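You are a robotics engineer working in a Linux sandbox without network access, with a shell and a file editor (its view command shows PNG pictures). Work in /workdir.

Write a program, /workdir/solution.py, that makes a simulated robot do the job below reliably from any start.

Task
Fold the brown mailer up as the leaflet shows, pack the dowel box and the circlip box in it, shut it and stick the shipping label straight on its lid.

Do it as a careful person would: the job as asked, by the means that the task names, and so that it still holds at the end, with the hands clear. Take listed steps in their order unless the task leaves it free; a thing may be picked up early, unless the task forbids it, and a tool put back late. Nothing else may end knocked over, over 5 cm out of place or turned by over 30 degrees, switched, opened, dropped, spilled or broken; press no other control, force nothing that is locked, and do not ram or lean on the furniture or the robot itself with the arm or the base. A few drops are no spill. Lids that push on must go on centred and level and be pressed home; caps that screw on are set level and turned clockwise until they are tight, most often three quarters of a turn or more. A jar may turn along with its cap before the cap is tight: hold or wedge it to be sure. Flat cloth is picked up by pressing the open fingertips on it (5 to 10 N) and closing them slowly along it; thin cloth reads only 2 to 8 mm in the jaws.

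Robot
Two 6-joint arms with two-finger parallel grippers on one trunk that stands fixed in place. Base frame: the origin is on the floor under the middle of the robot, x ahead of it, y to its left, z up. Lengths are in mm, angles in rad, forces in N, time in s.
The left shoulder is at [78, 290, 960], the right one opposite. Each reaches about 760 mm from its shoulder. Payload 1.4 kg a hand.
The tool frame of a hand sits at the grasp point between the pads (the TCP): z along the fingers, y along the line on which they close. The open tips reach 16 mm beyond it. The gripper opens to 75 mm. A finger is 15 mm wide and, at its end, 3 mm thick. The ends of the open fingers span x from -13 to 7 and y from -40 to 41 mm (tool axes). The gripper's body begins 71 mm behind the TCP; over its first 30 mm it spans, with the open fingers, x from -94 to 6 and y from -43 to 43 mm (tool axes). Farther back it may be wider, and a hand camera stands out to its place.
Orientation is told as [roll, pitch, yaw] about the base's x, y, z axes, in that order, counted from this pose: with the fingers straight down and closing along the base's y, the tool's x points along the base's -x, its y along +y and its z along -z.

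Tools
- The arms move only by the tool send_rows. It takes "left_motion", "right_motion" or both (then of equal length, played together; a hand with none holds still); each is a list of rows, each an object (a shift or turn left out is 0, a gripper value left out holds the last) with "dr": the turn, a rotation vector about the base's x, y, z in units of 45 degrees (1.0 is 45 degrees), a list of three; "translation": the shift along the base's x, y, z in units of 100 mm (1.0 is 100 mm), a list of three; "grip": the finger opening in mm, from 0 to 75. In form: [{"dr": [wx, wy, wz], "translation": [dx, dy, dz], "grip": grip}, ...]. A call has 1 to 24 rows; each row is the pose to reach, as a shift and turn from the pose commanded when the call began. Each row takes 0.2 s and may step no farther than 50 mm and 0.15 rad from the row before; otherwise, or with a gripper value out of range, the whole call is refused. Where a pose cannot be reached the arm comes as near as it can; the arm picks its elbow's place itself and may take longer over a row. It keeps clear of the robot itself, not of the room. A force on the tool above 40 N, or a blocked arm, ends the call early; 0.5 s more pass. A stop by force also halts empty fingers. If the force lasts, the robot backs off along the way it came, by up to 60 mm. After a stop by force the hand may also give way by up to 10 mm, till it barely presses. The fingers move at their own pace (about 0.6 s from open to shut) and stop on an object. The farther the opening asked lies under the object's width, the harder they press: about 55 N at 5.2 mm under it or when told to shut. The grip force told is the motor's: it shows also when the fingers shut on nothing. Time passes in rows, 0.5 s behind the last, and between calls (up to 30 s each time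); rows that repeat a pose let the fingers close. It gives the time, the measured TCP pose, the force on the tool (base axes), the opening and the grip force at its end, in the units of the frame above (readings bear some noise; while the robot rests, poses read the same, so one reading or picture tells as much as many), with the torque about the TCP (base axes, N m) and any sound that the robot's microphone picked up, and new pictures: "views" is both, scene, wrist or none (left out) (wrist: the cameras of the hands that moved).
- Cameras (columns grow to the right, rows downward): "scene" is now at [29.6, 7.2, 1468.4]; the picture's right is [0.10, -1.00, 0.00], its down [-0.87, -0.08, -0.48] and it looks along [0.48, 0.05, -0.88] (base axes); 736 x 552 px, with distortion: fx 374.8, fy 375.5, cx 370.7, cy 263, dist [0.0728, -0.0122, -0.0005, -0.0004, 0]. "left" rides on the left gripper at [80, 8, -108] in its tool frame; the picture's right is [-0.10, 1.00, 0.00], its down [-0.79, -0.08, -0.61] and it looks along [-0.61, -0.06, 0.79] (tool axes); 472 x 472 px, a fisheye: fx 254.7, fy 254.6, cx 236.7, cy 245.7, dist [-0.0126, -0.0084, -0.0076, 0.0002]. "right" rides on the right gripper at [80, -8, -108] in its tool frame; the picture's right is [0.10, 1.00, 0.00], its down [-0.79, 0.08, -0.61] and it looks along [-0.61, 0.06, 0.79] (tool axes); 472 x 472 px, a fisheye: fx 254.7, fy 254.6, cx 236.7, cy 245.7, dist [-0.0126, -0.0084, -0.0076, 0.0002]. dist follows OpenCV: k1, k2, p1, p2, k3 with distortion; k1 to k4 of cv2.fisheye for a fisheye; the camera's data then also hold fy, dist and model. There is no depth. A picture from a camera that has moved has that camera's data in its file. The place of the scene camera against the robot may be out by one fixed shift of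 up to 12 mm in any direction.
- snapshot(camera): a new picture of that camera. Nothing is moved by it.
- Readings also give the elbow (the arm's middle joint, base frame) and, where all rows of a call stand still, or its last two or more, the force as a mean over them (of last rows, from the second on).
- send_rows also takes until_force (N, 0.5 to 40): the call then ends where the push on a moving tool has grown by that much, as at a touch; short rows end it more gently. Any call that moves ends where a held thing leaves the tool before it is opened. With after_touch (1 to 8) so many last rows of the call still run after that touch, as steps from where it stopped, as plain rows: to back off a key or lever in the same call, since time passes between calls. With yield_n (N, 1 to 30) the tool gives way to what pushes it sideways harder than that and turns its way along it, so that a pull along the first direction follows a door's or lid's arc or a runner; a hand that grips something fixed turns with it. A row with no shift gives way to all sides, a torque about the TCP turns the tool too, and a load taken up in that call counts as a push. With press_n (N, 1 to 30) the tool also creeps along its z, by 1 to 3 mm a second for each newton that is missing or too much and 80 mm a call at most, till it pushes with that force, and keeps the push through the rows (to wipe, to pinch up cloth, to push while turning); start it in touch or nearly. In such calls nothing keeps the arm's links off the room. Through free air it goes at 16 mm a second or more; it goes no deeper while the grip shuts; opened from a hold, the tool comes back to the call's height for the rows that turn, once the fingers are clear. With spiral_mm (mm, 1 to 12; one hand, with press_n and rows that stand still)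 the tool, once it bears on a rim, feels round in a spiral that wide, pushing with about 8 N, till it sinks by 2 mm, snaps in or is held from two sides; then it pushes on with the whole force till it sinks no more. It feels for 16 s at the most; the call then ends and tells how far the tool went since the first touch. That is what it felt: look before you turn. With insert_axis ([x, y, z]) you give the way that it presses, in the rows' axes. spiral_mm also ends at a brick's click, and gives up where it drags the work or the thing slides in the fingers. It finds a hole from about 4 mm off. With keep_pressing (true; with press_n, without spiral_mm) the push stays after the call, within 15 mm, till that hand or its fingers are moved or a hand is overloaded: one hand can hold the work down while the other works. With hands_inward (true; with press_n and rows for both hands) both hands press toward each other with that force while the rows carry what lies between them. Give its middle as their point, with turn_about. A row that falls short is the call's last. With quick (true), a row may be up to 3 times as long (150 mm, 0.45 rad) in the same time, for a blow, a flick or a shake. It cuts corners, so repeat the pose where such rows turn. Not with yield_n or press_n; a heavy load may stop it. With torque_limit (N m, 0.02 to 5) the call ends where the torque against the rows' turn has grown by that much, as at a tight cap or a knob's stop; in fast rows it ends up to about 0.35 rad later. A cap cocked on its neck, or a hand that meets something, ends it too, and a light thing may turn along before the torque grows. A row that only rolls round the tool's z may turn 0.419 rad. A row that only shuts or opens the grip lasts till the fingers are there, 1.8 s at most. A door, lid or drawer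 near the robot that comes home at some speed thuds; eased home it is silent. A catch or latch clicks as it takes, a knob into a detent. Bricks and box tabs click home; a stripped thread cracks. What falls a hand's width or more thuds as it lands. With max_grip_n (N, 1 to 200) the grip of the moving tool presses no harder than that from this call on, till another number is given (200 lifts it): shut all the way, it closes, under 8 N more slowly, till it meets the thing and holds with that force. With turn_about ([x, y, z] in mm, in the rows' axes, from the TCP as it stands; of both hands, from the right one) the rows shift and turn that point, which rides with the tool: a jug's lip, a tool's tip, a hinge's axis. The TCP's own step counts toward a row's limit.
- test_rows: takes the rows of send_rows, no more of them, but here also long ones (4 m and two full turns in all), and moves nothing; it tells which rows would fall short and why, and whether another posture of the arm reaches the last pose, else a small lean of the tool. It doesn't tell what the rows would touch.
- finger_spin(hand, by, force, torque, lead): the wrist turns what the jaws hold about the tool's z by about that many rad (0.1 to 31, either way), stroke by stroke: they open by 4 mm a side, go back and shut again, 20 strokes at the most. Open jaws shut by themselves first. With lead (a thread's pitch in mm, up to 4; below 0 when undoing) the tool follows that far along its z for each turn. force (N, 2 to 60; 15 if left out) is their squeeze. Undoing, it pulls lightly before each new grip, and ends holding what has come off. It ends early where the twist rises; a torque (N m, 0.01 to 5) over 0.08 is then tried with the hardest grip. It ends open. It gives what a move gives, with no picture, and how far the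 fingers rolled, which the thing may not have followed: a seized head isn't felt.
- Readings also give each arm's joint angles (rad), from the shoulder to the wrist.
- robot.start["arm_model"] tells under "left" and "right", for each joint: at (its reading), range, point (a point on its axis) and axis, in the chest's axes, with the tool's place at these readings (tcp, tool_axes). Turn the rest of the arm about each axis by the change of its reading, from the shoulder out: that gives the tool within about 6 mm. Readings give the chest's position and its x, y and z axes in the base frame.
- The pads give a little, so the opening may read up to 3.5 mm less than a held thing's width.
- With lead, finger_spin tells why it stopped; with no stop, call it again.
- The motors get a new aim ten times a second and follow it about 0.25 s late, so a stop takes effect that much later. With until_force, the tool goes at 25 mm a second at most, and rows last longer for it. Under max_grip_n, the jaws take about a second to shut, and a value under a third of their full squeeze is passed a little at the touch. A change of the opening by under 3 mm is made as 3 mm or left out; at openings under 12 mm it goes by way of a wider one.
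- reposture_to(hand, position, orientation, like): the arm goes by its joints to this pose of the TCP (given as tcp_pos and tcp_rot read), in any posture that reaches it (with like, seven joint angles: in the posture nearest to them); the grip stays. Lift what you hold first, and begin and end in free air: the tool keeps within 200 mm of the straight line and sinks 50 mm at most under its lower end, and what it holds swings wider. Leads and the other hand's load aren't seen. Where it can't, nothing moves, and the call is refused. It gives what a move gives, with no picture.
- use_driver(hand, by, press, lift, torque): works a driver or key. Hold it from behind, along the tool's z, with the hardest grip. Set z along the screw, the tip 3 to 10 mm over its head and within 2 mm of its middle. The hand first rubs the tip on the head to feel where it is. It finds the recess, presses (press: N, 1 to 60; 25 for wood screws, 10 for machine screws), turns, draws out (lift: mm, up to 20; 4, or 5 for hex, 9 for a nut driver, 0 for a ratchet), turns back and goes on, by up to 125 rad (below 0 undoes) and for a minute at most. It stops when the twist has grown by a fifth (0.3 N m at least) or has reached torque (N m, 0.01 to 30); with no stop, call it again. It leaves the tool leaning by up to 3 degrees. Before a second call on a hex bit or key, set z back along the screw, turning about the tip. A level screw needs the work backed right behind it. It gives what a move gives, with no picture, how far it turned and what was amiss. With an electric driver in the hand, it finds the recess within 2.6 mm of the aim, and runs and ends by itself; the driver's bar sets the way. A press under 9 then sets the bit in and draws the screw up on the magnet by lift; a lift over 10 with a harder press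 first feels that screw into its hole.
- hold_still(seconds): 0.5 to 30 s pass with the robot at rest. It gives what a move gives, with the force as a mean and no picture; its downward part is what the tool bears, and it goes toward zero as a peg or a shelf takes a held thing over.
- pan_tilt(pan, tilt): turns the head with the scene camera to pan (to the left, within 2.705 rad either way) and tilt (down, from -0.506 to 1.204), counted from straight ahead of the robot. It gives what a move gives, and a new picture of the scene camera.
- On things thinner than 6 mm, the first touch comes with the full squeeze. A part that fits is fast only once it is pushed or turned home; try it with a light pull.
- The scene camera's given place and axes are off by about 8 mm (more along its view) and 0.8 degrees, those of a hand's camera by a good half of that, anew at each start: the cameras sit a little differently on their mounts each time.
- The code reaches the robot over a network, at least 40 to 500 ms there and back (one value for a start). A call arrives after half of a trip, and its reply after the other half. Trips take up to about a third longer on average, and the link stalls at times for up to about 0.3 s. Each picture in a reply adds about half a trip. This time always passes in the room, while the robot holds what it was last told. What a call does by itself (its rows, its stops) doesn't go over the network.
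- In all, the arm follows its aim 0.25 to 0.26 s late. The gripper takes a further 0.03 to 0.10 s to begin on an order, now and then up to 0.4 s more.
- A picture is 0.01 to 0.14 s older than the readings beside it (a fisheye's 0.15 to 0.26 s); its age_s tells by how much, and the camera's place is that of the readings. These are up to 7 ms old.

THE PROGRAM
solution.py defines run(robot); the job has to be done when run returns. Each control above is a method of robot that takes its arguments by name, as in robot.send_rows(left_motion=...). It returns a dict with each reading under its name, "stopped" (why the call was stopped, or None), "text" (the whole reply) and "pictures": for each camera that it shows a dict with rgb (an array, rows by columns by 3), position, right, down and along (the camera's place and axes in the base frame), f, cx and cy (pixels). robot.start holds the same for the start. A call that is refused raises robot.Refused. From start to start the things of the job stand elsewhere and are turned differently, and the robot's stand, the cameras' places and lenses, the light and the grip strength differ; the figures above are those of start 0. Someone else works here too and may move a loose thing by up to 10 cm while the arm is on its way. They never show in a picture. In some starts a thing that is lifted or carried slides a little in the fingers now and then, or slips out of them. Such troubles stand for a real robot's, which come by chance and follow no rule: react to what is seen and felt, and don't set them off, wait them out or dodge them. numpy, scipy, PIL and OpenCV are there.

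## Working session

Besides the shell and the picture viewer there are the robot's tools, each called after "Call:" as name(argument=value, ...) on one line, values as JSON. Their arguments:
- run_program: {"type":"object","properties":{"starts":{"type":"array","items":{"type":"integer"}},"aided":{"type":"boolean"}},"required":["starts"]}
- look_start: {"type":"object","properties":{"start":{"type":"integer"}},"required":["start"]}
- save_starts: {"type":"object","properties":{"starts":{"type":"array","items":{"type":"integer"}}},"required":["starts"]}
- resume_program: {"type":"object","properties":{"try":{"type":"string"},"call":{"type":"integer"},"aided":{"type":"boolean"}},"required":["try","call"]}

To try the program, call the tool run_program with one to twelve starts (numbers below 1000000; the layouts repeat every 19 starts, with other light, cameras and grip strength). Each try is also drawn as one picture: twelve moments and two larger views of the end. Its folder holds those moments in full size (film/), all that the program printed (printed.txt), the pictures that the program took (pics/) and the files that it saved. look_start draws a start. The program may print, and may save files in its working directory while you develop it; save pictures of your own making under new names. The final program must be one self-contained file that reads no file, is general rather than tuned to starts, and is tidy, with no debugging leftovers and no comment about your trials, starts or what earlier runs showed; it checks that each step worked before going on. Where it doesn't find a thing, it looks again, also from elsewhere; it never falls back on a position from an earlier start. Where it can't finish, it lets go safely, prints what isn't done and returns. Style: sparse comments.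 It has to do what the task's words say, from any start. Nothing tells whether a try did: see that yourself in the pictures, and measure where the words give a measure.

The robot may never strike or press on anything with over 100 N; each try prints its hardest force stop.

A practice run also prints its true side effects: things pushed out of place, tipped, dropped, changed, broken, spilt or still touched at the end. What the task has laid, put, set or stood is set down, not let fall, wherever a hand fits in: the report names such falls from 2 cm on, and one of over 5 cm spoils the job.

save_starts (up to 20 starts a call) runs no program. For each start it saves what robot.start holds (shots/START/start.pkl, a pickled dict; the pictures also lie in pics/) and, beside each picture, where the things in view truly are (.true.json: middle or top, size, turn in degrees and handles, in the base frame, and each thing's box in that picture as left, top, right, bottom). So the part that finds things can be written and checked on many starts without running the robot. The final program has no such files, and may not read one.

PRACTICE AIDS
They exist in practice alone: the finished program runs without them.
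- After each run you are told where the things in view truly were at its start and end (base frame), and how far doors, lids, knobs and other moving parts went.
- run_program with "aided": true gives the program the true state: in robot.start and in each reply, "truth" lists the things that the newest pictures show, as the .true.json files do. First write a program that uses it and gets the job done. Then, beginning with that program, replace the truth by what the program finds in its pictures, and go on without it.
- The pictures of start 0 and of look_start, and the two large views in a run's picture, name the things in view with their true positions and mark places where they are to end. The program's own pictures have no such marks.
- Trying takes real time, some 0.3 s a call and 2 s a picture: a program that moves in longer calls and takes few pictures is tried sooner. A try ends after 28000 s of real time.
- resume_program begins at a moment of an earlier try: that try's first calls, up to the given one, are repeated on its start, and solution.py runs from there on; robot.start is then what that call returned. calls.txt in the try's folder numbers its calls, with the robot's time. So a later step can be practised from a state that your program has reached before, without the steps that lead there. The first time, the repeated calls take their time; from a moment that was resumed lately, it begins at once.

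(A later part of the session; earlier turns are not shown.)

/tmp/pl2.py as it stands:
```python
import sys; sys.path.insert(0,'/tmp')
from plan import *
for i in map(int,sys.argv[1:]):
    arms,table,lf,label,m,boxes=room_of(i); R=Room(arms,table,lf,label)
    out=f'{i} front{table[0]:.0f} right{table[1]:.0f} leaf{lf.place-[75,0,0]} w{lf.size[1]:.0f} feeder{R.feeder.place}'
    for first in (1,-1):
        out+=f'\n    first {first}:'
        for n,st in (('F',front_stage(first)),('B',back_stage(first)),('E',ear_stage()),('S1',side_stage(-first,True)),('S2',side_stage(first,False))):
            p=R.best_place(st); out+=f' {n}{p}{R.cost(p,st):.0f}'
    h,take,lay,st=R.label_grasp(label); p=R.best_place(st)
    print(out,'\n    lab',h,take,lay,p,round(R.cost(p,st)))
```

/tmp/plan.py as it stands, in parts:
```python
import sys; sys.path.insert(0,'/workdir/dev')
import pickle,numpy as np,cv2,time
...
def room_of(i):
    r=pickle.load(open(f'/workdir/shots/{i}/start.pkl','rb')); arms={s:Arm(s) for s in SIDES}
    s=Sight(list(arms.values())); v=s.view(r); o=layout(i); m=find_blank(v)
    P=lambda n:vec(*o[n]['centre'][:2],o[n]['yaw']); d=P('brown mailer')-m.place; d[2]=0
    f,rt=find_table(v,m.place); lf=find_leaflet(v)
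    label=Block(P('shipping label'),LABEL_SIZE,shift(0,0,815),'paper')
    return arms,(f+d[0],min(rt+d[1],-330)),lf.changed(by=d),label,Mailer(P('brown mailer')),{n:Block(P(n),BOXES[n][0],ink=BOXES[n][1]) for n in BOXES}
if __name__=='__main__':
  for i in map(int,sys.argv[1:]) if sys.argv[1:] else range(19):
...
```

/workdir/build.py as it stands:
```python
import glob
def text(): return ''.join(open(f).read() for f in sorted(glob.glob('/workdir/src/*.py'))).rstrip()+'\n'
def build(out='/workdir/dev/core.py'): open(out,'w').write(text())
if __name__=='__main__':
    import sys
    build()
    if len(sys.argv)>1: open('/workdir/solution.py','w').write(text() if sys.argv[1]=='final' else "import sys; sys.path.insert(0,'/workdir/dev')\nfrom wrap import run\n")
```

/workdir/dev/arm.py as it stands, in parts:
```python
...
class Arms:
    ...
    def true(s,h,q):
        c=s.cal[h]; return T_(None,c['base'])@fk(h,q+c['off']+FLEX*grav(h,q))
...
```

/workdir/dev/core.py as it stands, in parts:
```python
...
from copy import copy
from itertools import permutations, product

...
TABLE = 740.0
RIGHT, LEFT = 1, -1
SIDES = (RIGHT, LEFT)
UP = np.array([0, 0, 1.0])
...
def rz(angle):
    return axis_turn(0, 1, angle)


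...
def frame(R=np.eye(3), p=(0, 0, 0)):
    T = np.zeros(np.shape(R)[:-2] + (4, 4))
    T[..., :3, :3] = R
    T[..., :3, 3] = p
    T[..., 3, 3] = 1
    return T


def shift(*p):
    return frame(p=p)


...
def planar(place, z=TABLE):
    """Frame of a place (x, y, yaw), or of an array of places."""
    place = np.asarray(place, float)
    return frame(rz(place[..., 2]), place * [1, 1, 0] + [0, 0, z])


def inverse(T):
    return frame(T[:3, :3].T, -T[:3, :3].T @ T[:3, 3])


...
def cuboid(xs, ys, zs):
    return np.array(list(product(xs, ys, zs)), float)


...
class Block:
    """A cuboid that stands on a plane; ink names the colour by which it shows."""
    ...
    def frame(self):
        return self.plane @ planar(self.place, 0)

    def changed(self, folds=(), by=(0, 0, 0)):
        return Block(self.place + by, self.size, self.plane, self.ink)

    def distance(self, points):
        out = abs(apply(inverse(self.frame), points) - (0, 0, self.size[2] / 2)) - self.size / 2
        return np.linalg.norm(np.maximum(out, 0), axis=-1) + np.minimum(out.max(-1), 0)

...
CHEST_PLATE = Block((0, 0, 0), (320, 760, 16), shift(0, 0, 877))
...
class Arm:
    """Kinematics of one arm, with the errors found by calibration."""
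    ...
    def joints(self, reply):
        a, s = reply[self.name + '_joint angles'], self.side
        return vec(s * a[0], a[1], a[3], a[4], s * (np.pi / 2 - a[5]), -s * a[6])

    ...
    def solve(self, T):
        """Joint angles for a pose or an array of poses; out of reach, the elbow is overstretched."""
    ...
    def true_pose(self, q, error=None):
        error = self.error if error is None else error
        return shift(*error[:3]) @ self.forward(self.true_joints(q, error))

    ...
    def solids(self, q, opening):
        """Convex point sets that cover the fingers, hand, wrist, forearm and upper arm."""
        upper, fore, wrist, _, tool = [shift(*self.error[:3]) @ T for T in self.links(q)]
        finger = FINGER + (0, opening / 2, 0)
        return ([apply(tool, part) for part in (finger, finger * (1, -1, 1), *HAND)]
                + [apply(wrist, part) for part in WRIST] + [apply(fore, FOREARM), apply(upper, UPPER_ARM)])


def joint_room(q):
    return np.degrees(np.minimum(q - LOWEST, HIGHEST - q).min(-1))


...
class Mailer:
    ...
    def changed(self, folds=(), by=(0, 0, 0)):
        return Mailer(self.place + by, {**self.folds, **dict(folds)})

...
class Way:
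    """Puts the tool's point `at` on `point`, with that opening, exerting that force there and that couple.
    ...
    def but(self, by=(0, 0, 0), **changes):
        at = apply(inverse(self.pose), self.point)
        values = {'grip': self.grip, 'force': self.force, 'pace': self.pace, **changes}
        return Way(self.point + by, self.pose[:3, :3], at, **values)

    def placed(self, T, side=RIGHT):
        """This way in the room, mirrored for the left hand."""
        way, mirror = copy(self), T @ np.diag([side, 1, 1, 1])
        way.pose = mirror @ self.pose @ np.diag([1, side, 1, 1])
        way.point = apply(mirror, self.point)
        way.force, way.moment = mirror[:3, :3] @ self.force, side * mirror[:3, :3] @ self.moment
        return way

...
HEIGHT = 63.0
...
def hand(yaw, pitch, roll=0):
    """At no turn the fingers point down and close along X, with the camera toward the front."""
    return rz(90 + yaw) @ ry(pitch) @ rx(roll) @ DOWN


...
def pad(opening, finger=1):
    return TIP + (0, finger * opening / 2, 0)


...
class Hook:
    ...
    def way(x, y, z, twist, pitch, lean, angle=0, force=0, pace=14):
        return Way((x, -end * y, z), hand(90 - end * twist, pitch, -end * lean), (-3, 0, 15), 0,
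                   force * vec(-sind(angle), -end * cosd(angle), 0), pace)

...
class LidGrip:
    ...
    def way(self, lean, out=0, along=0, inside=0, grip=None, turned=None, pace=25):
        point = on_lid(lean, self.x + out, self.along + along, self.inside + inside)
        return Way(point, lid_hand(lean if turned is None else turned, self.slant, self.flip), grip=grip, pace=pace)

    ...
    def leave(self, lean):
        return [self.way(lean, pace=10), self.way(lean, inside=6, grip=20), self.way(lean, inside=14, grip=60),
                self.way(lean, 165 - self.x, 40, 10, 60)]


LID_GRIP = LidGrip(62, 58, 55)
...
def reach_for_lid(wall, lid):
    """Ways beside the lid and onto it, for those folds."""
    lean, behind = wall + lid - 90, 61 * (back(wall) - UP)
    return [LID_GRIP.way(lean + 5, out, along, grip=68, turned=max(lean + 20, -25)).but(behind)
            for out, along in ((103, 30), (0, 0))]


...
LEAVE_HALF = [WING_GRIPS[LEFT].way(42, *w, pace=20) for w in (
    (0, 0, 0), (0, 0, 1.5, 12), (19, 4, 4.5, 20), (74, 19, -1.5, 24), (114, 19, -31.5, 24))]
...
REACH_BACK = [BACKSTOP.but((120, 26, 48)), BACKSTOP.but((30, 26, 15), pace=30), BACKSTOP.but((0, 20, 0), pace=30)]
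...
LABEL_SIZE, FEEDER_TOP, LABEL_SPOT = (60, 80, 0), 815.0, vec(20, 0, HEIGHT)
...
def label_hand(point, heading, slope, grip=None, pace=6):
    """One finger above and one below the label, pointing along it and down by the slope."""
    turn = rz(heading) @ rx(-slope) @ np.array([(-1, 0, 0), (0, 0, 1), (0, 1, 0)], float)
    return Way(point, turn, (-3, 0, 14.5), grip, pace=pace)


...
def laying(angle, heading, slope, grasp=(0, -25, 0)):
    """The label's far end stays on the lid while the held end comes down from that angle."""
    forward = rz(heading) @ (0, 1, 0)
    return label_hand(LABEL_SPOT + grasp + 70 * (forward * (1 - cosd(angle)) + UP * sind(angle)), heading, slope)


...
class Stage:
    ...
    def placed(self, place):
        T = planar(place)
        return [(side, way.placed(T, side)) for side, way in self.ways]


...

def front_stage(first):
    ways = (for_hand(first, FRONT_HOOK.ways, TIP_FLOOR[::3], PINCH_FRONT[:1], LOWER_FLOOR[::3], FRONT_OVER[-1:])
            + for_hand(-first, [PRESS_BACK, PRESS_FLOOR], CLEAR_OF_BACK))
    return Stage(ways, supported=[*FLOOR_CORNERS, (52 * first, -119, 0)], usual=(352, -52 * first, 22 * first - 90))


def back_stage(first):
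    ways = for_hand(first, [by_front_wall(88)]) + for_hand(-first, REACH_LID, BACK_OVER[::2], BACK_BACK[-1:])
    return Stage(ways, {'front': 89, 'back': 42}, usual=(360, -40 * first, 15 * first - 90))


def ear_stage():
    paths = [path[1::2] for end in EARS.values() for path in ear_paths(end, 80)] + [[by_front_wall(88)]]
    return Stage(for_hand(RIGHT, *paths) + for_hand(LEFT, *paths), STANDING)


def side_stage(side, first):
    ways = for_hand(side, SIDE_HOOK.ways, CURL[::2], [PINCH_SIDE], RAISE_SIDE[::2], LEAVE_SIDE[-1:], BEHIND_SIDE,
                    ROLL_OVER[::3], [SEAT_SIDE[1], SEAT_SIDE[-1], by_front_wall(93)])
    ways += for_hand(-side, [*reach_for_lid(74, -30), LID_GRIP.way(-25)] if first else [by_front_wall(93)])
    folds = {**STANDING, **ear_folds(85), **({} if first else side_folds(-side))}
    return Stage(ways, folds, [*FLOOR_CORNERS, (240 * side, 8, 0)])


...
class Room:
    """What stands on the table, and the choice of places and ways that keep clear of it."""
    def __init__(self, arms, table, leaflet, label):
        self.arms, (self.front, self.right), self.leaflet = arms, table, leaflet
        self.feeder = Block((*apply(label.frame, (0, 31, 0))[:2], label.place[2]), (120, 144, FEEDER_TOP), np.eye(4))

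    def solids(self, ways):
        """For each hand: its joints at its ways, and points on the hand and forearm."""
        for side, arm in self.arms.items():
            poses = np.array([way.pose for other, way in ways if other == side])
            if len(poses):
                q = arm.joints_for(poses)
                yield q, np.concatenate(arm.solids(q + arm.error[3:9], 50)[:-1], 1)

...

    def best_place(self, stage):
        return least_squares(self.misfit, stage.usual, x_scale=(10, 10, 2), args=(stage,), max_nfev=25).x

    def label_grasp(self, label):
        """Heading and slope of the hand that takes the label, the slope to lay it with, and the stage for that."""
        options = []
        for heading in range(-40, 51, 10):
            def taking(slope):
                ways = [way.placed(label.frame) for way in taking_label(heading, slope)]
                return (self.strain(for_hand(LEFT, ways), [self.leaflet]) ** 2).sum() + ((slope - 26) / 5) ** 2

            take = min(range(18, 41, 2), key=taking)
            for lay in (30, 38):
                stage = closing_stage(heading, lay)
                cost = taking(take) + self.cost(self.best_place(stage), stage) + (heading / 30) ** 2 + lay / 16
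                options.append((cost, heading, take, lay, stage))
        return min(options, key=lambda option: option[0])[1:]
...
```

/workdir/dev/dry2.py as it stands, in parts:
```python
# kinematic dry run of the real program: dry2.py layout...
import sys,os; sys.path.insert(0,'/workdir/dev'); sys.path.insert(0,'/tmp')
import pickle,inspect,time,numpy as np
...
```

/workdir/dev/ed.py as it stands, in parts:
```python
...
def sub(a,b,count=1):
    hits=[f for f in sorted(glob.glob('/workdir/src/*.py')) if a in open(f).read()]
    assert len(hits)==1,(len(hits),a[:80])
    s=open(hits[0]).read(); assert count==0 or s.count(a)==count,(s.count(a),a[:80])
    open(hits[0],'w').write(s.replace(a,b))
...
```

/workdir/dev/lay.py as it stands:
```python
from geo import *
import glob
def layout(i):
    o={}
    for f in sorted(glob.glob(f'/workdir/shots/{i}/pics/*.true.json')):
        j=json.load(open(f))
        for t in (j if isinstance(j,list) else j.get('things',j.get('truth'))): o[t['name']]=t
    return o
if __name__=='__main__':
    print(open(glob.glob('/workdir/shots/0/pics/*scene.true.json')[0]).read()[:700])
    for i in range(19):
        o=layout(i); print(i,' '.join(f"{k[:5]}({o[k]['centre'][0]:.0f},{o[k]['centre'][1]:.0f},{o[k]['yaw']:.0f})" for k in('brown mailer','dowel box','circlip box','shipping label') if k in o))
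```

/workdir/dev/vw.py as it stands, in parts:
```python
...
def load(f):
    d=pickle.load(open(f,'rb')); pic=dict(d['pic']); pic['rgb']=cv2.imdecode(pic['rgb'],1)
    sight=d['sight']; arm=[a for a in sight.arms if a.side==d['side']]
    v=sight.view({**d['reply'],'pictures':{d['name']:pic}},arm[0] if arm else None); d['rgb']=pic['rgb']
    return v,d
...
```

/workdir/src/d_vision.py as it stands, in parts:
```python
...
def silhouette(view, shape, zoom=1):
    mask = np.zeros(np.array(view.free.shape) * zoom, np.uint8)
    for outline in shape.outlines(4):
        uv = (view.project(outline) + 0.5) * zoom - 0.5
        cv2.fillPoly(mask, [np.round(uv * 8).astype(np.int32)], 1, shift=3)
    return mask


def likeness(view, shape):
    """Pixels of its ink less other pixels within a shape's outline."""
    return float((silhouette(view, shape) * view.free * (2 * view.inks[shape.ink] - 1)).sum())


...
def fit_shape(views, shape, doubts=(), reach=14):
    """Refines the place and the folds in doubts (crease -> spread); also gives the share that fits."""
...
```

```bash
cd /workdir; cp /tmp/plan.py dev/plan.py; python - <<'E'
import re
s=open('dev/plan.py').read()
s=s[:s.index("if __name__")]
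s=s.replace("    label=Block(","    w=lf.size[1]; lf=Block(lf.place+[*(lf.frame[:2,1]*(416-w)/2),0],(150,416,TABLE+350),np.eye(4)); rt={17:-490,4:-490}.get(i,rt)\n    label=Block(")
open('dev/plan.py','w').write(s)
E
rm /tmp/plan.py; sed -i "s#sys.path.insert(0,'/tmp')#sys.path.insert(0,'/workdir/dev')#" /tmp/pl2.py; cat dev/ed.py; python - <<'E'
import sys; sys.path.insert(0,'/workdir/dev')
from ed import *
sub('''    def best_place(self, stage):
        return least_squares(self.misfit, stage.usual, x_scale=(10, 10, 2), args=(stage,), max_nfev=25).x
''','''    def best_place(self, stage):
        """Starts from the usual place and, where that ends badly, from the best of some others."""
        def refined(place):
            return least_squares(self.misfit, place, x_scale=(10, 10, 2), args=(stage,), max_nfev=25).x

        def cost(place):
            return self.cost(place, stage)

        if stage not in self.places:
            places = [refined(stage.usual)]
            if cost(places[0]) > 10:
                others = sorted(stage.usual + cuboid((-60, -20, 20), range(-160, 81, 40), (-15, 0, 15)), key=cost)
                places += map(refined, others[:3])
            self.places[stage] = min(places, key=cost)
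        return self.places[stage]
''')
sub('''        self.arms, (self.front, self.right), self.leaflet = arms, table, leaflet
''','''        self.arms, (self.front, self.right), self.leaflet, self.places = arms, table, leaflet, {}
''')
sub('''def front_stage(first):''','''@cache
def front_stage(first):''')
sub('''def back_stage(first):''','''@cache
def back_stage(first):''')
sub('''def ear_stage():''','''@cache
def ear_stage():''')
sub('''def side_stage(side, first):''','''@cache
def side_stage(side, first):''')
sub('''from itertools import''','''from functools import cache
from itertools import''')
E
python -V; python build.py; time python /tmp/pl2.py 6 17 4 12
```

```text
import glob
def sub(a,b,count=1):
    hits=[f for f in sorted(glob.glob('/workdir/src/*.py')) if a in open(f).read()]
    assert len(hits)==1,(len(hits),a[:80])
    s=open(hits[0]).read(); assert count==0 or s.count(a)==count,(s.count(a),a[:80])
    open(hits[0],'w').write(s.replace(a,b))
def between(a,b,new):
    """replace from the start of a up to (not including) b"""
    hits=[f for f in sorted(glob.glob('/workdir/src/*.py')) if a in open(f).read()]
    assert len(hits)==1,(len(hits),a[:80])
    s=open(hits[0]).read(); assert s.count(a)==1,a; i=s.index(a); j=s.index(b,i+1) if b else len(s)
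    open(hits[0],'w').write(s[:i]+new+s[j:])
Python 3.13.15
6 front209 right-450 leaf[685. 101.  -7.] w416 feeder[408. 316. -53.]
    first 1: F[368. -52. -68.]0 B[360. -40. -75.]7 E[390. -77. -91.]2 S1[ 358.  -72. -107.]5 S2[380.   0. -90.]0
    first -1: F[ 370.   -6. -112.]1 B[ 336.   -7. -104.]1 E[390. -77. -91.]2 S1[358. -22. -83.]1 S2[362. -78. -89.]2 
    lab 40 30 38 [388. -24. -96.] 3
17 front208 right-493 leaf[666. -58.  -5.] w416 feeder[524. 192. -66.]
    first 1: F[369. -99. -69.]1 B[311. -96. -70.]2 E[357. -47. -86.]1 S1[320. 114. -97.]6 S2[371.  -4. -90.]0
    first -1: F[370. -42. -94.]7 B[ 319.   -3. -105.]1 E[357. -47. -86.]1 S1[355. -22. -84.]6 S2[ 367. -165.  -96.]8 
    lab -40 28 38 [ 358.  -70. -100.] 9
4 front206 right-487 leaf[653. -40.  -4.] w416 feeder[474. 207. -74.]
    first 1: F[352. -93. -60.]3 B[ 309. -135.  -69.]4 E[360. -83. -80.]4 S1[ 303. -127. -107.]19 S2[380.   0. -90.]0
    first -1: F[ 353.  -95. -108.]19 B[300.  -5. -98.]2 E[360. -83. -80.]4 S1[354. -21. -84.]6 S2[ 347. -168.  -90.]8 
    lab 20 26 38 [374. -56. -96.] 12
12 front237 right-444 leaf[727. -68.   2.] w416 feeder[412. 282. -91.]
    first 1: F[368. -52. -68.]0 B[360. -56. -76.]8 E[365. -95. -90.]3 S1[ 348.  -80. -108.]5 S2[380.  -2. -90.]0
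    first -1: F[ 370.  -18. -110.]2 B[ 358.  -19. -106.]1 E[365. -95. -90.]3 S1[358. -28. -84.]1 S2[378. -89. -93.]2 
    lab 20 40 30 [401. -22. -95.] 5
real	1m24.513s
user	1m24.535s
sys	0m0.153s
```

```bash
cd /workdir; python - <<'E'
import json,glob
for i in range(19):
    T={}
    for f in glob.glob(f'shots/{i}/pics/*.true.json'):
        for t in json.load(open(f))['things']: T.setdefault(t['name'],[]).append(t)
    fd=T['label feeder'][0]; L=sorted(T.get('ignition lead',[]),key=lambda t:t['centre'][1])
    B=sorted(T.get('lead boot',[]),key=lambda t:t['centre'][1])
    print(i,'feeder',fd['centre'][:2],fd['yaw'],'lead',[c[:2] for c in L[0]['corners'][:2]] if L else None,'boot',B[0]['centre'][:2] if B else None,[k for k in T if 'mailer' not in k and k not in('label feeder','ignition lead','lead boot','shipping label','dowel box','circlip box')])
E
```

```text
Traceback (most recent call last):
  File "<stdin>", line 6, in <module>
KeyError: 'label feeder'
```

```bash
cd /workdir; python - <<'E'
import json,glob
for i in range(19):
    T={}
    for f in glob.glob(f'shots/{i}/pics/*.true.json'):
        for t in json.load(open(f))['things']: T.setdefault(t['name'],[]).append(t)
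    fd=T.get('label feeder',[dict(centre=[0,0],yaw=0)])[0]; L=sorted(T.get('ignition lead',[]),key=lambda t:t['centre'][1])
    B=sorted(T.get('lead boot',[]),key=lambda t:t['centre'][1])
    print(i,'feeder',fd['centre'][:2],fd['yaw'],'lead',[c[:2] for c in L[0]['corners'][:2]] if L else None,'boot',B[0]['centre'][:2] if B else None,[k for k in T if 'mailer' not in k and k not in('label feeder','ignition lead','lead boot','shipping label','dowel box','circlip box')])
E
```

```text
0 feeder [0, 0] 0 lead None boot None []
1 feeder [0, 0] 0 lead [[578.0, 445.0], [322.0, 445.0]] boot [299.0, 445.0] []
2 feeder [0, 0] 0 lead None boot None []
3 feeder [0, 0] 0 lead None boot None []
4 feeder [0, 0] 0 lead None boot None []
5 feeder [0, 0] 0 lead None boot None []
6 feeder [0, 0] 0 lead None boot None []
7 feeder [0, 0] 0 lead None boot None []
8 feeder [0, 0] 0 lead [[528.0, 445.0], [272.0, 445.0]] boot [249.0, 445.0] []
9 feeder [0, 0] 0 lead None boot None []
10 feeder [0, 0] 0 lead None boot None []
11 feeder [0, 0] 0 lead None boot None []
12 feeder [0, 0] 0 lead None boot None []
13 feeder [0, 0] 0 lead None boot None []
14 feeder [0, 0] 0 lead None boot None []
15 feeder [572.0, 252.0] -91.0 lead None boot None []
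16 feeder [0, 0] 0 lead None boot None []
17 feeder [0, 0] 0 lead None boot None []
18 feeder [0, 0] 0 lead None boot None []
```

```bash
cd /workdir; sed -i "s#; sys.path.insert(0,'/tmp')##" dev/dry2.py; (python dev/dry2.py 6 17 > /tmp/d1.txt 2>&1 &  python dev/dry2.py 4 12 > /tmp/d2.txt 2>&1; wait); cat /tmp/d1.txt /tmp/d2.txt
```

```text
   56 drag_blank/travel  plate 12
   87 raise_front  feeder 1
   89 raise_front  feeder 9
   181 second_side/take_front/hand_over/release  feeder 11
   203 second_side/latch_side/seat_side  hands 16
   204 second_side/latch_side/seat_side  hands 9
   205 second_side/latch_side/seat_side  hands 9
   242 pack/put_box  hands 12
   244 pack/put_box  hands 12
   257 fold_wings/release  feeder 9
   270 shut_lid  feeder 5
   282 take_label/park/travel  joint ('left', 3) 0
   292 stick_label/travel  joint ('left', 3) 0
   299 stick_label/press/travel/travel  hands 3
   300 stick_label/press/press  hands 4
   301 stick_label/press/press  hands 3
   302 stick_label  hands 9
   303 stick_label  hands 12 plate 3 joint ('left', 3) 0
   304 stick_label/travel  hands 3 joint ('left', 3) 0
6 first -1 lab (40, 30, 38)  0:21 1:36 2:36 3:58 4:31 5:71 6:66 7:63 8:58 9:46 10:37 11:15 12:55 | calls 327 pics 66 t 591 cpu 28
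   30 clear_table/put_box/travel  plate -2
   34 clear_table/put_box  plate 14
   35 clear_table/pick_box/travel  plate 17
   58 drag_blank/calibrate/travel  leaf -12
   62 raise_front/press/travel/travel  leaf -12
   65 raise_front/rest/travel/travel  leaf -9
   67 raise_front/hook/travel/travel  plate 3 leaf -9
   68 raise_front/hook  plate 0
   69 raise_front/hook  plate 5
   72 raise_front  joint ('left', 3) -0
   74 raise_front  plate -3
   75 raise_front  joint ('left', 3) 2
   77 raise_front/press/travel/travel  plate -7
   86 raise_front/hand_over/release  plate 12
   87 raise_front/hand_over/rest/travel/travel  plate -7
   89 raise_back/carry/rest/travel/travel  plate -7
   94 raise_back/travel/travel  plate -7 leaf 13
   95 raise_back  leaf 0
   96 raise_back  leaf 2
   97 raise_back  plate -6
   99 raise_back  plate -8
   153 first_side/raise_side/hook  leaf 15
   163 first_side/latch_side/roll_side  plate 13
   167 first_side/latch_side/seat_side  plate 5
   181 second_side/carry/renew_hold  hands 2
   182 second_side/carry/renew_hold  hands 2
   183 second_side/raise_side/hook/travel/travel  hands 2
   185 second_side/raise_side/hook  feeder 14
   195 second_side/latch_side/roll_side  plate 14
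   199 second_side/latch_side/seat_side  plate 5
   222 pack/put_box  plate 6
   224 pack/put_box  plate 7
   227 pack/pick_box/travel  plate 14
   230 pack/pick_box  plate 13
   235 pack/put_box  hands 20
   236 pack/put_box  hands 4 plate 10
   237 pack/put_box  hands 10
   238 pack/put_box  hands 2 plate 10
   266 shut_lid  feeder 5
   268 shut_lid  plate 2 feeder 11
   269 shut_lid  plate 14
   276 take_label/park/travel  joint ('left', 3) 0
   291 stick_label  plate -8
   296 stick_label  plate -7
   297 stick_label  plate -8
   298 stick_label/travel  plate 6
17 first -1 lab (0, 26, 38)  0:21 1:35 2:19 3:59 4:34 5:70 6:65 7:70 8:60 9:45 10:37 11:15 12:54 | calls 321 pics 64 t 583 cpu 51
   54 raise_front/press/travel/travel  hands 4
   89 raise_back  plate 17
   100 fold_ears/fold_ear  feeder 14
   143 first_side/raise_side/hook/travel/travel  feeder 14
   144 first_side/raise_side/hook  feeder 10
   155 first_side/latch_side/roll_side  plate 13
   159 first_side/latch_side/seat_side  plate 6
   166 second_side/take_front/hand_over/release  joint ('right', 3) -0
   167 econd_side/take_front/hand_over/rest/travel/travel  joint ('right', 3) 0
   227 pack/put_box  hands 17
   229 pack/put_box  hands 17
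   242 fold_wings/release  feeder -8
   247 fold_wings/fold_wing  feeder 15
   255 shut_lid  feeder 4
   267 take_label/park/travel  joint ('left', 3) 0
   284 stick_label/press/travel/travel  hands 20
   285 stick_label/press/press  hands 17
   286 stick_label/press/press  hands 5
   288 stick_label  plate 1
   289 stick_label/travel  hands 10
4 first 1 lab (20, 26, 38)  0:21 1:16 2:28 3:58 4:31 5:70 6:67 7:65 8:60 9:46 10:38 11:15 12:53 | calls 312 pics 64 t 568 cpu 54
   36 clear_table/pick_box/travel  leaf -21
   39 clear_table/pick_box  leaf -19
   40 clear_table/pick_box  leaf -17
   41 clear_table/pick_box  leaf -17
   42 clear_table/put_box/travel  leaf -37
   84 raise_front  feeder 11
   178 second_side/take_front/hand_over/release  feeder 4
   201 second_side/latch_side/seat_side  hands 14
   202 second_side/latch_side/seat_side  hands 15
   216 pack/pick_box/travel  leaf 12
   239 pack/put_box  hands 13
   241 pack/put_box  hands 13
   254 fold_wings/release  feeder -4
   267 shut_lid  feeder 5
   279 take_label/park/travel  joint ('left', 3) -0
   282 take_label  plate 16
   296 stick_label/press/travel/travel  hands 19
   297 stick_label/press/press  hands 16
   298 stick_label/press/press  hands 3
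   300 stick_label  plate 5
   301 stick_label/travel  hands 7
12 first -1 lab (20, 40, 38)  0:21 1:37 2:27 3:58 4:30 5:70 6:67 7:63 8:61 9:46 10:38 11:15 12:54 | calls 324 pics 65 t 588 cpu 28
```

```bash
cd /workdir; seq 0 18 | xargs -P 2 -I{} sh -c 'python dev/dry2.py {} > /tmp/dry{}.txt 2>&1'; python - <<'E'
import re,collections
agg=collections.defaultdict(dict)
for i in range(19):
    for l in open(f'/tmp/dry{i}.txt'):
        if not l.startswith('  '): print(l.strip()[:40],l.strip()[-30:]); continue
        n,w,rest=l.split(None,2); w=re.sub('(/travel)+','/t',w)[-36:]
        for k,v in re.findall(r"(hands|card|plate|leaf|feeder|joint \S+ \d\)) (-?\d+)",rest):
            k=k.replace("('",'').replace("',",'').replace(')','')
            agg[w,k][i]=min(int(v),agg[w,k].get(i,99))
for (w,k),d in agg.items():
    if min(d.values())<(10 if 'joint' not in k else 1): print(w,k,' '.join(f'{i}:{v}' for i,v in d.items()))
E
```

```text
0 first -1 lab (10, 26, 38)  0:21 1:16 2 calls 313 pics 64 t 563 cpu 25
1 first -1 lab (10, 26, 30)  0:20 1:0 2: calls 314 pics 66 t 573 cpu 29
2 first 1 lab (20, 26, 30)  0:21 1:18 2: calls 304 pics 62 t 554 cpu 27
3 first -1 lab (30, 34, 30)  0:21 1:17 2 calls 322 pics 66 t 588 cpu 27
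4 first 1 lab (20, 26, 38)  0:21 1:16 2: calls 312 pics 64 t 568 cpu 55
5 first -1 lab (30, 26, 30)  0:21 1:29 2 calls 313 pics 64 t 587 cpu 25
6 first -1 lab (40, 30, 38)  0:21 1:36 2 calls 327 pics 66 t 591 cpu 30
7 first 1 lab (10, 26, 30)  0:21 1:17 2: calls 308 pics 63 t 570 cpu 27
8 first -1 lab (20, 26, 30)  0:20 1:18 2 calls 311 pics 63 t 561 cpu 26
9 first -1 lab (10, 26, 30)  0:21 1:0 2: calls 305 pics 64 t 570 cpu 23
10 first -1 lab (20, 30, 38)  0:21 1:38  calls 333 pics 67 t 605 cpu 30
11 first -1 lab (10, 26, 38)  0:21 1:0 2 calls 296 pics 62 t 549 cpu 32
12 first -1 lab (20, 40, 30)  0:21 1:19  calls 309 pics 63 t 570 cpu 25
13 first -1 lab (10, 26, 38)  0:21 1:32  calls 333 pics 67 t 606 cpu 35
14 first -1 lab (10, 26, 30)  0:21 1:40  calls 321 pics 64 t 583 cpu 34
15 first 1 lab (10, 26, 30)  0:21 1:20 2 calls 318 pics 65 t 585 cpu 33
16 first -1 lab (10, 26, 30)  0:21 1:17  calls 308 pics 63 t 572 cpu 23
17 first 1 lab (-40, 28, 38)  0:21 1:34  calls 327 pics 66 t 593 cpu 46
18 first -1 lab (10, 26, 30)  0:21 1:0 2 calls 297 pics 62 t 544 cpu 24
second_side/latch_side/seat_side hands 0:16 1:13 3:13 6:9 8:12 10:16 12:14 14:18 18:12
pack/pick_box/t leaf 0:8
pack/put_box hands 0:19 2:17 3:14 4:17 6:12 8:18 9:20 10:15 11:18 12:17 13:18 14:20 16:20 17:9 18:20
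take_label/park/t joint left 3 0:0 1:0 2:0 3:0 4:0 5:0 6:0 7:0 8:0 9:0 10:0 11:0 12:0 13:0 14:0 15:0 16:0 17:0 18:0
stick_label/press/t hands 0:16 3:13 4:20 5:6 6:3 11:18 13:18
stick_label/press/press hands 0:8 1:14 2:5 3:6 4:5 5:5 6:3 7:13 8:6 9:14 10:4 11:8 12:6 13:8 14:14 15:14 16:14 18:14
stick_label plate 0:9 1:3 2:3 3:0 4:1 5:14 6:3 7:3 8:3 9:3 10:3 11:5 12:3 13:5 14:3 15:3 16:3 17:6 18:3
stick_label/t hands 0:18 2:7 3:1 4:10 5:2 6:3 8:6 10:8 11:19 12:9 13:19
raise_front/press/t hands 1:17 4:4 5:12 7:13 9:18 17:3
shut_lid feeder 1:15 4:4 6:5 12:5 17:13
clear_table/pick_box plate 3:2 13:10
clear_table/put_box/t plate 3:5 13:11 17:0
stick_label/t joint left 3 3:0 5:0 6:0
first_side/raise_side/hook feeder 4:10 7:3 17:14
first_side/latch_side/seat_side plate 4:6 17:5
nd_side/take_front/hand_over/release joint right 3 4:0
ond_side/take_front/hand_over/rest/t joint right 3 4:0
fold_wings/release feeder 4:-8 6:9 8:9 12:-6
raise_front/press/t joint right 2 5:0
raise_front joint left 3 5:0
first_side/raise_side/hook/t joint right 3 5:0
pack/pick_box/t card 5:4 16:3
raise_front feeder 6:1 10:10 12:1
nd_side/take_front/hand_over/release feeder 6:11 12:4
stick_label hands 6:9
stick_label joint left 3 6:0
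raise_front/press/t joint left 2 7:0
raise_front joint right 3 7:0
first_side/raise_side/hook/t joint left 3 7:0
pack/pick_box plate 8:-1
pack/put_box/t plate 8:8
```

```bash
cd /workdir; for r in 2 11 9; do ls runs/093_start$r/v*.pkl | tail -9 | xargs -n1 basename | tr '\n' ' '; echo; done; python dev/vw.py /tmp/a.png 1 093_start2/v269l 093_start2/v273l 093_start2/v277l 093_start2/v279r+; python dev/vw.py /tmp/b.png 3 093_start2/v274s:130,130,350,330 093_start2/v278s:260,150,480,350  093_start2/v281s:260,150,480,350; python -c "
import cv2,numpy as np
a,b=cv2.imread('/tmp/a.png'),cv2.imread('/tmp/b.png'); w=max(a.shape[1],b.shape[1])
cv2.imwrite('/tmp/a.png',np.vstack([np.pad(i,((0,0),(0,w-i.shape[1]),(0,0))) for i in(a,b)]))"
```

```text
v266s.pkl v269l.pkl v273l.pkl v274s.pkl v277l.pkl v278s.pkl v279r.pkl v281s.pkl v310s.pkl 
v274s.pkl v277l.pkl v281l.pkl v282s.pkl v285l.pkl v286s.pkl v287r.pkl v289s.pkl v318s.pkl 
v283s.pkl v286l.pkl v290l.pkl v291s.pkl v294l.pkl v295s.pkl v296r.pkl v298s.pkl v329s.pkl 
```

View /tmp/a.png

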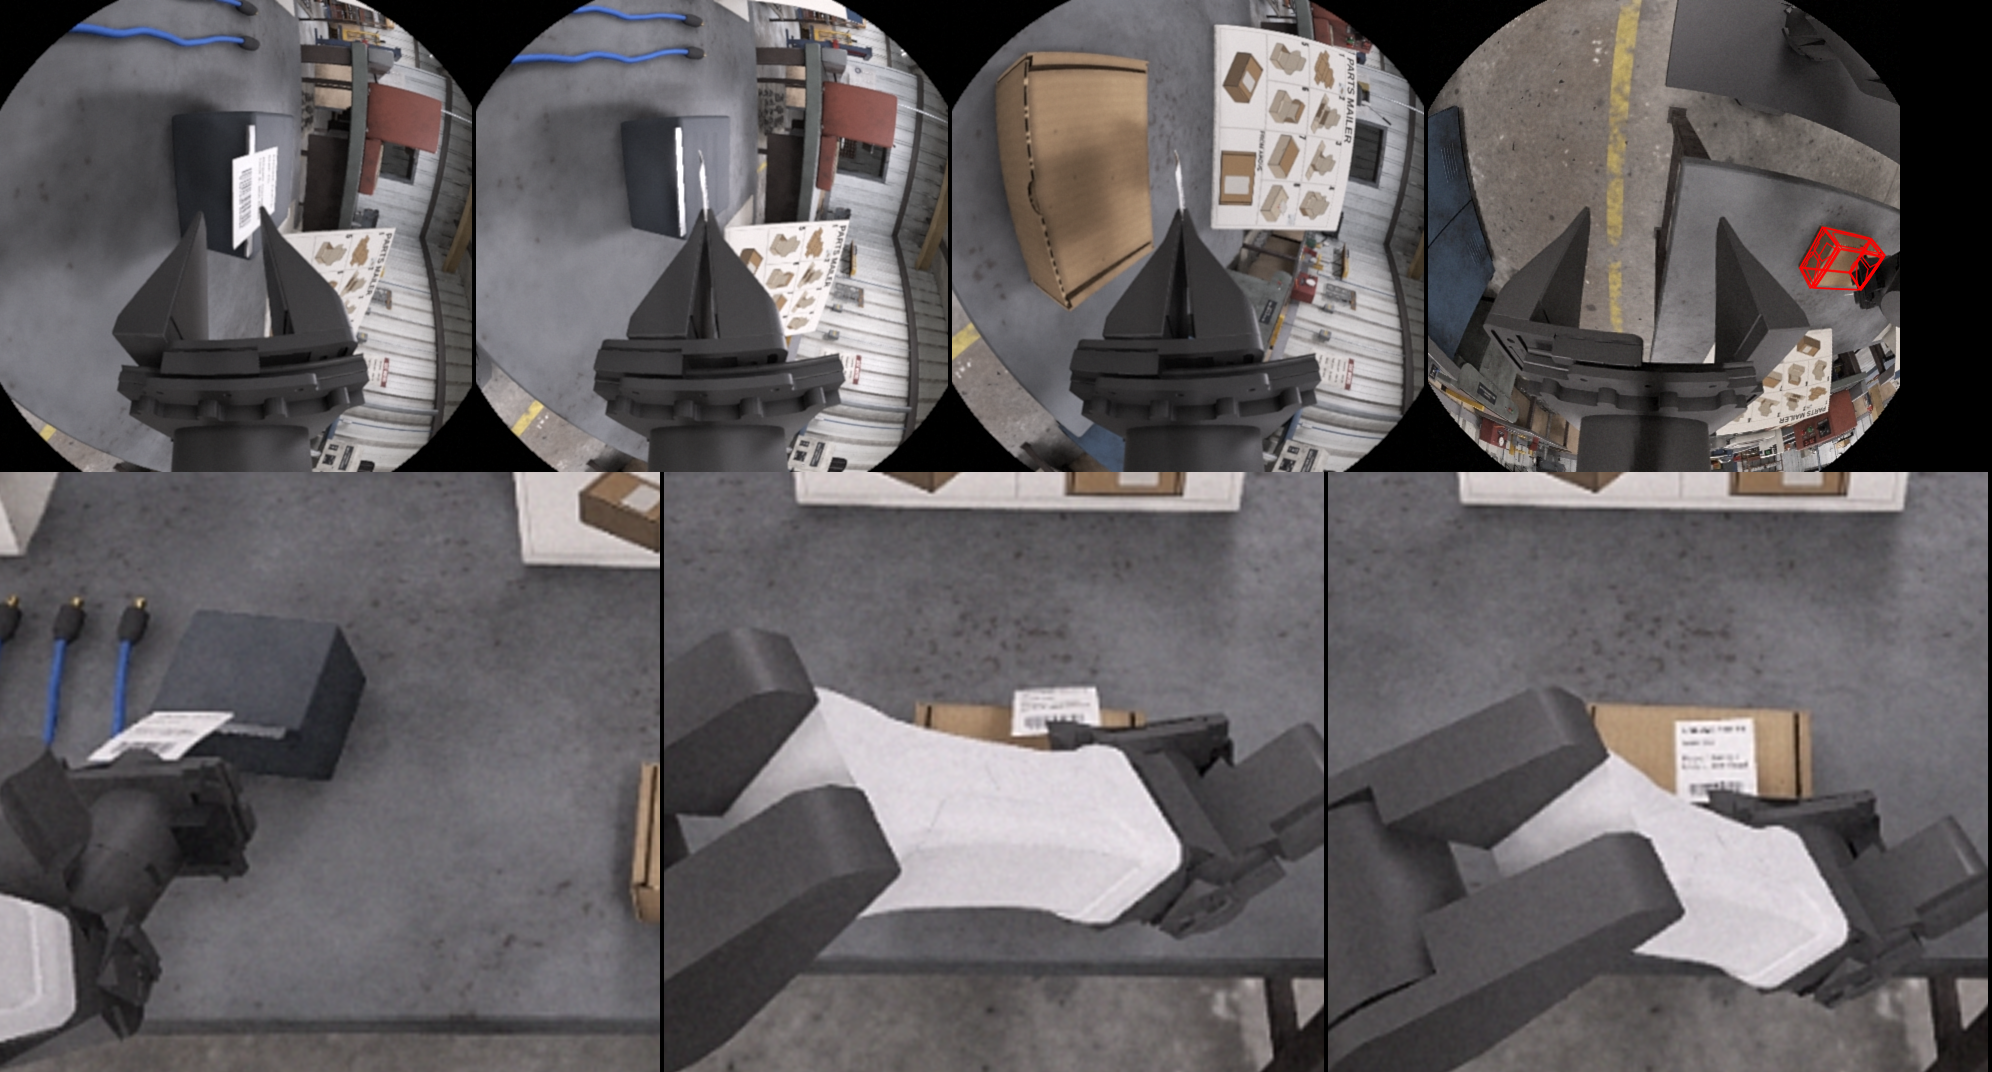

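```bash
cd /workdir; cat > /tmp/t1.py <<'E'
import sys; sys.path.insert(0,'/workdir/dev')
from vw import *
import os
for r,ns in (('2',(274,278,281,279)),('11',(282,286,289,287)),('9',(291,295,298,296)),('13',None),('7',None)):
    fs=sorted(glob.glob(f'/workdir/runs/093_start{r}/v*.pkl'))[-9:]
    job=pickle.load(open(f'/workdir/runs/093_start{r}/state12.pkl','rb'))['job']; h=job.label_grasp[0]
    o=f'{r} h{h}'
    for f in (fs[3],fs[5]):
        v,d=load(f); arm=d['sight'].arms[1]; T=arm.true_pose(arm.joints(d['reply']))
        P=T@inverse(label_hand((0,0,0),0,0).pose)
        lab=Block((*(rz(-h)@(0,27,0))[:2],-h),LABEL_SIZE,P,'paper')
        m,share=fit_shape([v],lab,reach=8); o+=f' | d{m.place-lab.place} sh{share:.2f} like{likeness(v,m)/max((silhouette(v,m)*v.free).sum(),1):.2f} n{(silhouette(v,m)*v.free).sum():.0f}'
    for f in (fs[7],fs[8]):
        v,d=load(f); lab=Block((20,0,0),LABEL_SIZE,d['mailer'].frame@shift(0,0,HEIGHT),'paper')
        m,share=fit_shape([v],lab,reach=8); o+=f' | {m.place} sh{share:.2f}'
    v,d=load(fs[6]); M=d['mailer']
    o+=' | '+' '.join(f'{likeness(v,M.changed({"lid":a,"tuck":t})):.0f}' for a,t in((90,88),(75,95),(66,70),(66,10)))
    print(o)
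E
python /tmp/t1.py
```

```text
2 h10 | d[-3.8  1.1 -6.1] sh0.95 like0.84 n334 | d[-3.2 -9.9  0.7] sh0.97 like0.84 n260 | [17.5  2.1  3.8] sh0.98 | [16.8 -2.4  1.9] sh1.00 | 2810 2806 2757 2798
11 h10 | d[-1.3 -3.5  0.7] sh0.53 like0.81 n81 | d[ -5.1 -14.1   0.6] sh0.77 like0.67 n99 | [11.9  6.4  2.5] sh1.00 | [13.6  0.3 -7.5] sh0.42 | 2158 2158 2150 2160
9 h10 | d[ 4.4 -3.  -1.3] sh0.87 like0.76 n128 | d[  2.7 -10.4  -0.2] sh1.00 like0.74 n205 | [20.2  7.1  2. ] sh0.98 | [19.8  1.1  2. ] sh0.80 | 2784 2781 2728 2771
13 h10 | d[0. 0. 0.] sh0.00 like0.00 n0 | d[0. 0. 0.] sh0.00 like0.00 n0 | [21.4  4.3  5.5] sh0.90 | [18.8  0.3  2.2] sh0.93 | 2931 2912 2828 2871
7 h10 | d[-0.2 -1.3  0.1] sh0.23 like0.39 n31 | d[-4.1 -6.3  0.8] sh0.97 like0.83 n211 | [16.5  4.5  4.3] sh1.00 | [15.9  1.   0.3] sh1.00 | 2792 2789 2740 2775
```

```bash
cd /workdir; cat > /tmp/t2.py <<'E'
import sys; sys.path.insert(0,'/workdir/dev')
from core import *
np.set_printoptions(precision=0,suppress=True,linewidth=200)
def dense(P):
    n=len(P); i=np.arange(n); return np.vstack([P]+[(P+P[(i+k)%n])/2 for k in (1,2,n//2,n//3)])
A={s:Arm(s) for s in SIDES}; names='f1 f2 body shaft bar cam w1 w2 w3 fore up'.split()
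def parts(side,way,T,mirror=True,g=0):
    w=way.placed(T,side if mirror else RIGHT); q=A[side].solve(w.pose); return [dense(p) for p in A[side].solids(q,g)],joint_room(q)
def gap(a,b):
    return min((cKDTree(p).query(q)[0].min().round(),names[i],names[j]) for i,p in enumerate(a) for j,q in enumerate(b))
def plate(a): return min((CHEST_PLATE.distance(p).min().round(),names[i]) for i,p in enumerate(a[:-1]))
if __name__=='__main__':
  for place,h,sl in (((408,-21,-92),10,30),((388,-24,-96),40,38),((388,10,-86),10,38),((374,-56,-96),20,38),((358,-70,-100),-40,38)):
    T=planar(place); L,_=parts(LEFT,laying(5,h,sl),T,False)
    print(place,h,sl,'plate',plate(L),[gap(L,parts(RIGHT,Way(LABEL_SPOT+(0,25,0),hand(*t)),T)[0]) for t in((90,-30),(110,-30),(90,-30,-15),(90,-30,15))])
    b=rz(h)@(0,-1,0)
    print('    ',[plate(parts(LEFT,laying(5,h,sl).but(d),T,False)[0]) for d in (45*b+10*UP,45*b+60*UP,26*b+5*UP,26*b+(-70,0,25))])
E
python /tmp/t2.py
```

```text
(408, -21, -92) 10 30 plate (np.float64(34.0), 'shaft') [(np.float64(41.0), 'f1', 'f1'), (np.float64(41.0), 'f1', 'f1'), (np.float64(22.0), 'f1', 'body'), (np.float64(45.0), 'f1', 'f1')]
     [(np.float64(5.0), 'shaft'), (np.float64(42.0), 'cam'), (np.float64(8.0), 'shaft'), (np.float64(22.0), 'shaft')]
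(388, -24, -96) 40 38 plate (np.float64(34.0), 'cam') [(np.float64(15.0), 'body', 'body'), (np.float64(22.0), 'body', 'body'), (np.float64(4.0), 'f1', 'bar'), (np.float64(33.0), 'body', 'body')]
     [(np.float64(3.0), 'cam'), (np.float64(36.0), 'cam'), (np.float64(12.0), 'cam'), (np.float64(27.0), 'cam')]
(388, 10, -86) 10 38 plate (np.float64(42.0), 'shaft') [(np.float64(35.0), 'f1', 'body'), (np.float64(41.0), 'f1', 'f1'), (np.float64(12.0), 'f1', 'body'), (np.float64(42.0), 'w2', 'up')]
     [(np.float64(9.0), 'cam'), (np.float64(48.0), 'cam'), (np.float64(27.0), 'cam'), (np.float64(29.0), 'cam')]
(374, -56, -96) 20 38 plate (np.float64(29.0), 'shaft') [(np.float64(28.0), 'f1', 'body'), (np.float64(41.0), 'f1', 'f1'), (np.float64(8.0), 'f1', 'body'), (np.float64(43.0), 'f1', 'f1')]
     [(np.float64(3.0), 'cam'), (np.float64(36.0), 'cam'), (np.float64(10.0), 'cam'), (np.float64(25.0), 'cam')]
(358, -70, -100) -40 38 plate (np.float64(25.0), 'shaft') [(np.float64(37.0), 'f1', 'f1'), (np.float64(34.0), 'f1', 'f1'), (np.float64(15.0), 'body', 'body'), (np.float64(39.0), 'f1', 'f1')]
     [(np.float64(8.0), 'shaft'), (np.float64(5.0), 'body'), (np.float64(17.0), 'shaft'), (np.float64(32.0), 'body')]
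```

```bash
cd /workdir; cat > /tmp/t3.py <<'E'
import sys; sys.path.insert(0,'/tmp'); sys.path.insert(0,'/workdir/dev')
from t2 import *
from plan import room_of
for i,place in((4,(374,-56,-96)),(12,(401,-22,-95))):
    arms,table,lf,label,m,boxes=room_of(i); R=Room(arms,table,lf,label); T=planar(place)
    def feed(w): 
        a,j=parts(LEFT,w,T,g=60); return min((int(R.feeder.distance(p).min()),names[i]) for i,p in enumerate(a[:-1])),int(j)
    print(i,[feed(w) for w in LID_GRIP.leave(0)],[feed(w) for w in LEAVE_HALF],[feed(w) for w in REACH_BACK],[feed(w) for w in reach_for_lid(90,-27)])
E
python /tmp/t3.py; grep -n "feeder" /tmp/dry4.txt /tmp/dry12.txt /tmp/dry6.txt
```

```text
4 [((34, 'cam'), 36), ((34, 'cam'), 36), ((34, 'cam'), 36), ((74, 'cam'), 32)] [((21, 'body'), 10), ((20, 'body'), 10), ((20, 'body'), 12), ((9, 'f1'), 21), ((12, 'f1'), 30)] [((32, 'cam'), 21), ((26, 'cam'), 31), ((36, 'cam'), 30)] [((55, 'cam'), 19), ((27, 'cam'), 33)]
12 [((49, 'cam'), 34), ((49, 'cam'), 34), ((48, 'cam'), 34), ((74, 'cam'), 25)] [((50, 'body'), 15), ((50, 'body'), 15), ((31, 'body'), 17), ((-7, 'f1'), 28), ((12, 'f1'), 31)] [((42, 'cam'), 13), ((60, 'cam'), 24), ((80, 'cam'), 24)] [((61, 'cam'), 8), ((48, 'cam'), 32)]
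/tmp/dry4.txt:3:   100 fold_ears/fold_ear  feeder 14
/tmp/dry4.txt:4:   143 first_side/raise_side/hook/travel/travel  feeder 14
/tmp/dry4.txt:5:   144 first_side/raise_side/hook  feeder 10
/tmp/dry4.txt:12:   242 fold_wings/release  feeder -8
/tmp/dry4.txt:13:   247 fold_wings/fold_wing  feeder 15
/tmp/dry4.txt:14:   255 shut_lid  feeder 4
/tmp/dry12.txt:2:   74 raise_front  feeder 1
/tmp/dry12.txt:3:   76 raise_front  feeder 9
/tmp/dry12.txt:4:   163 second_side/take_front/hand_over/release  feeder 4
/tmp/dry12.txt:9:   239 fold_wings/release  feeder -6
/tmp/dry12.txt:10:   252 shut_lid  feeder 5
/tmp/dry6.txt:2:   87 raise_front  feeder 1
/tmp/dry6.txt:3:   89 raise_front  feeder 9
/tmp/dry6.txt:4:   181 second_side/take_front/hand_over/release  feeder 11
/tmp/dry6.txt:10:   257 fold_wings/release  feeder 9
/tmp/dry6.txt:11:   270 shut_lid  feeder 5
```

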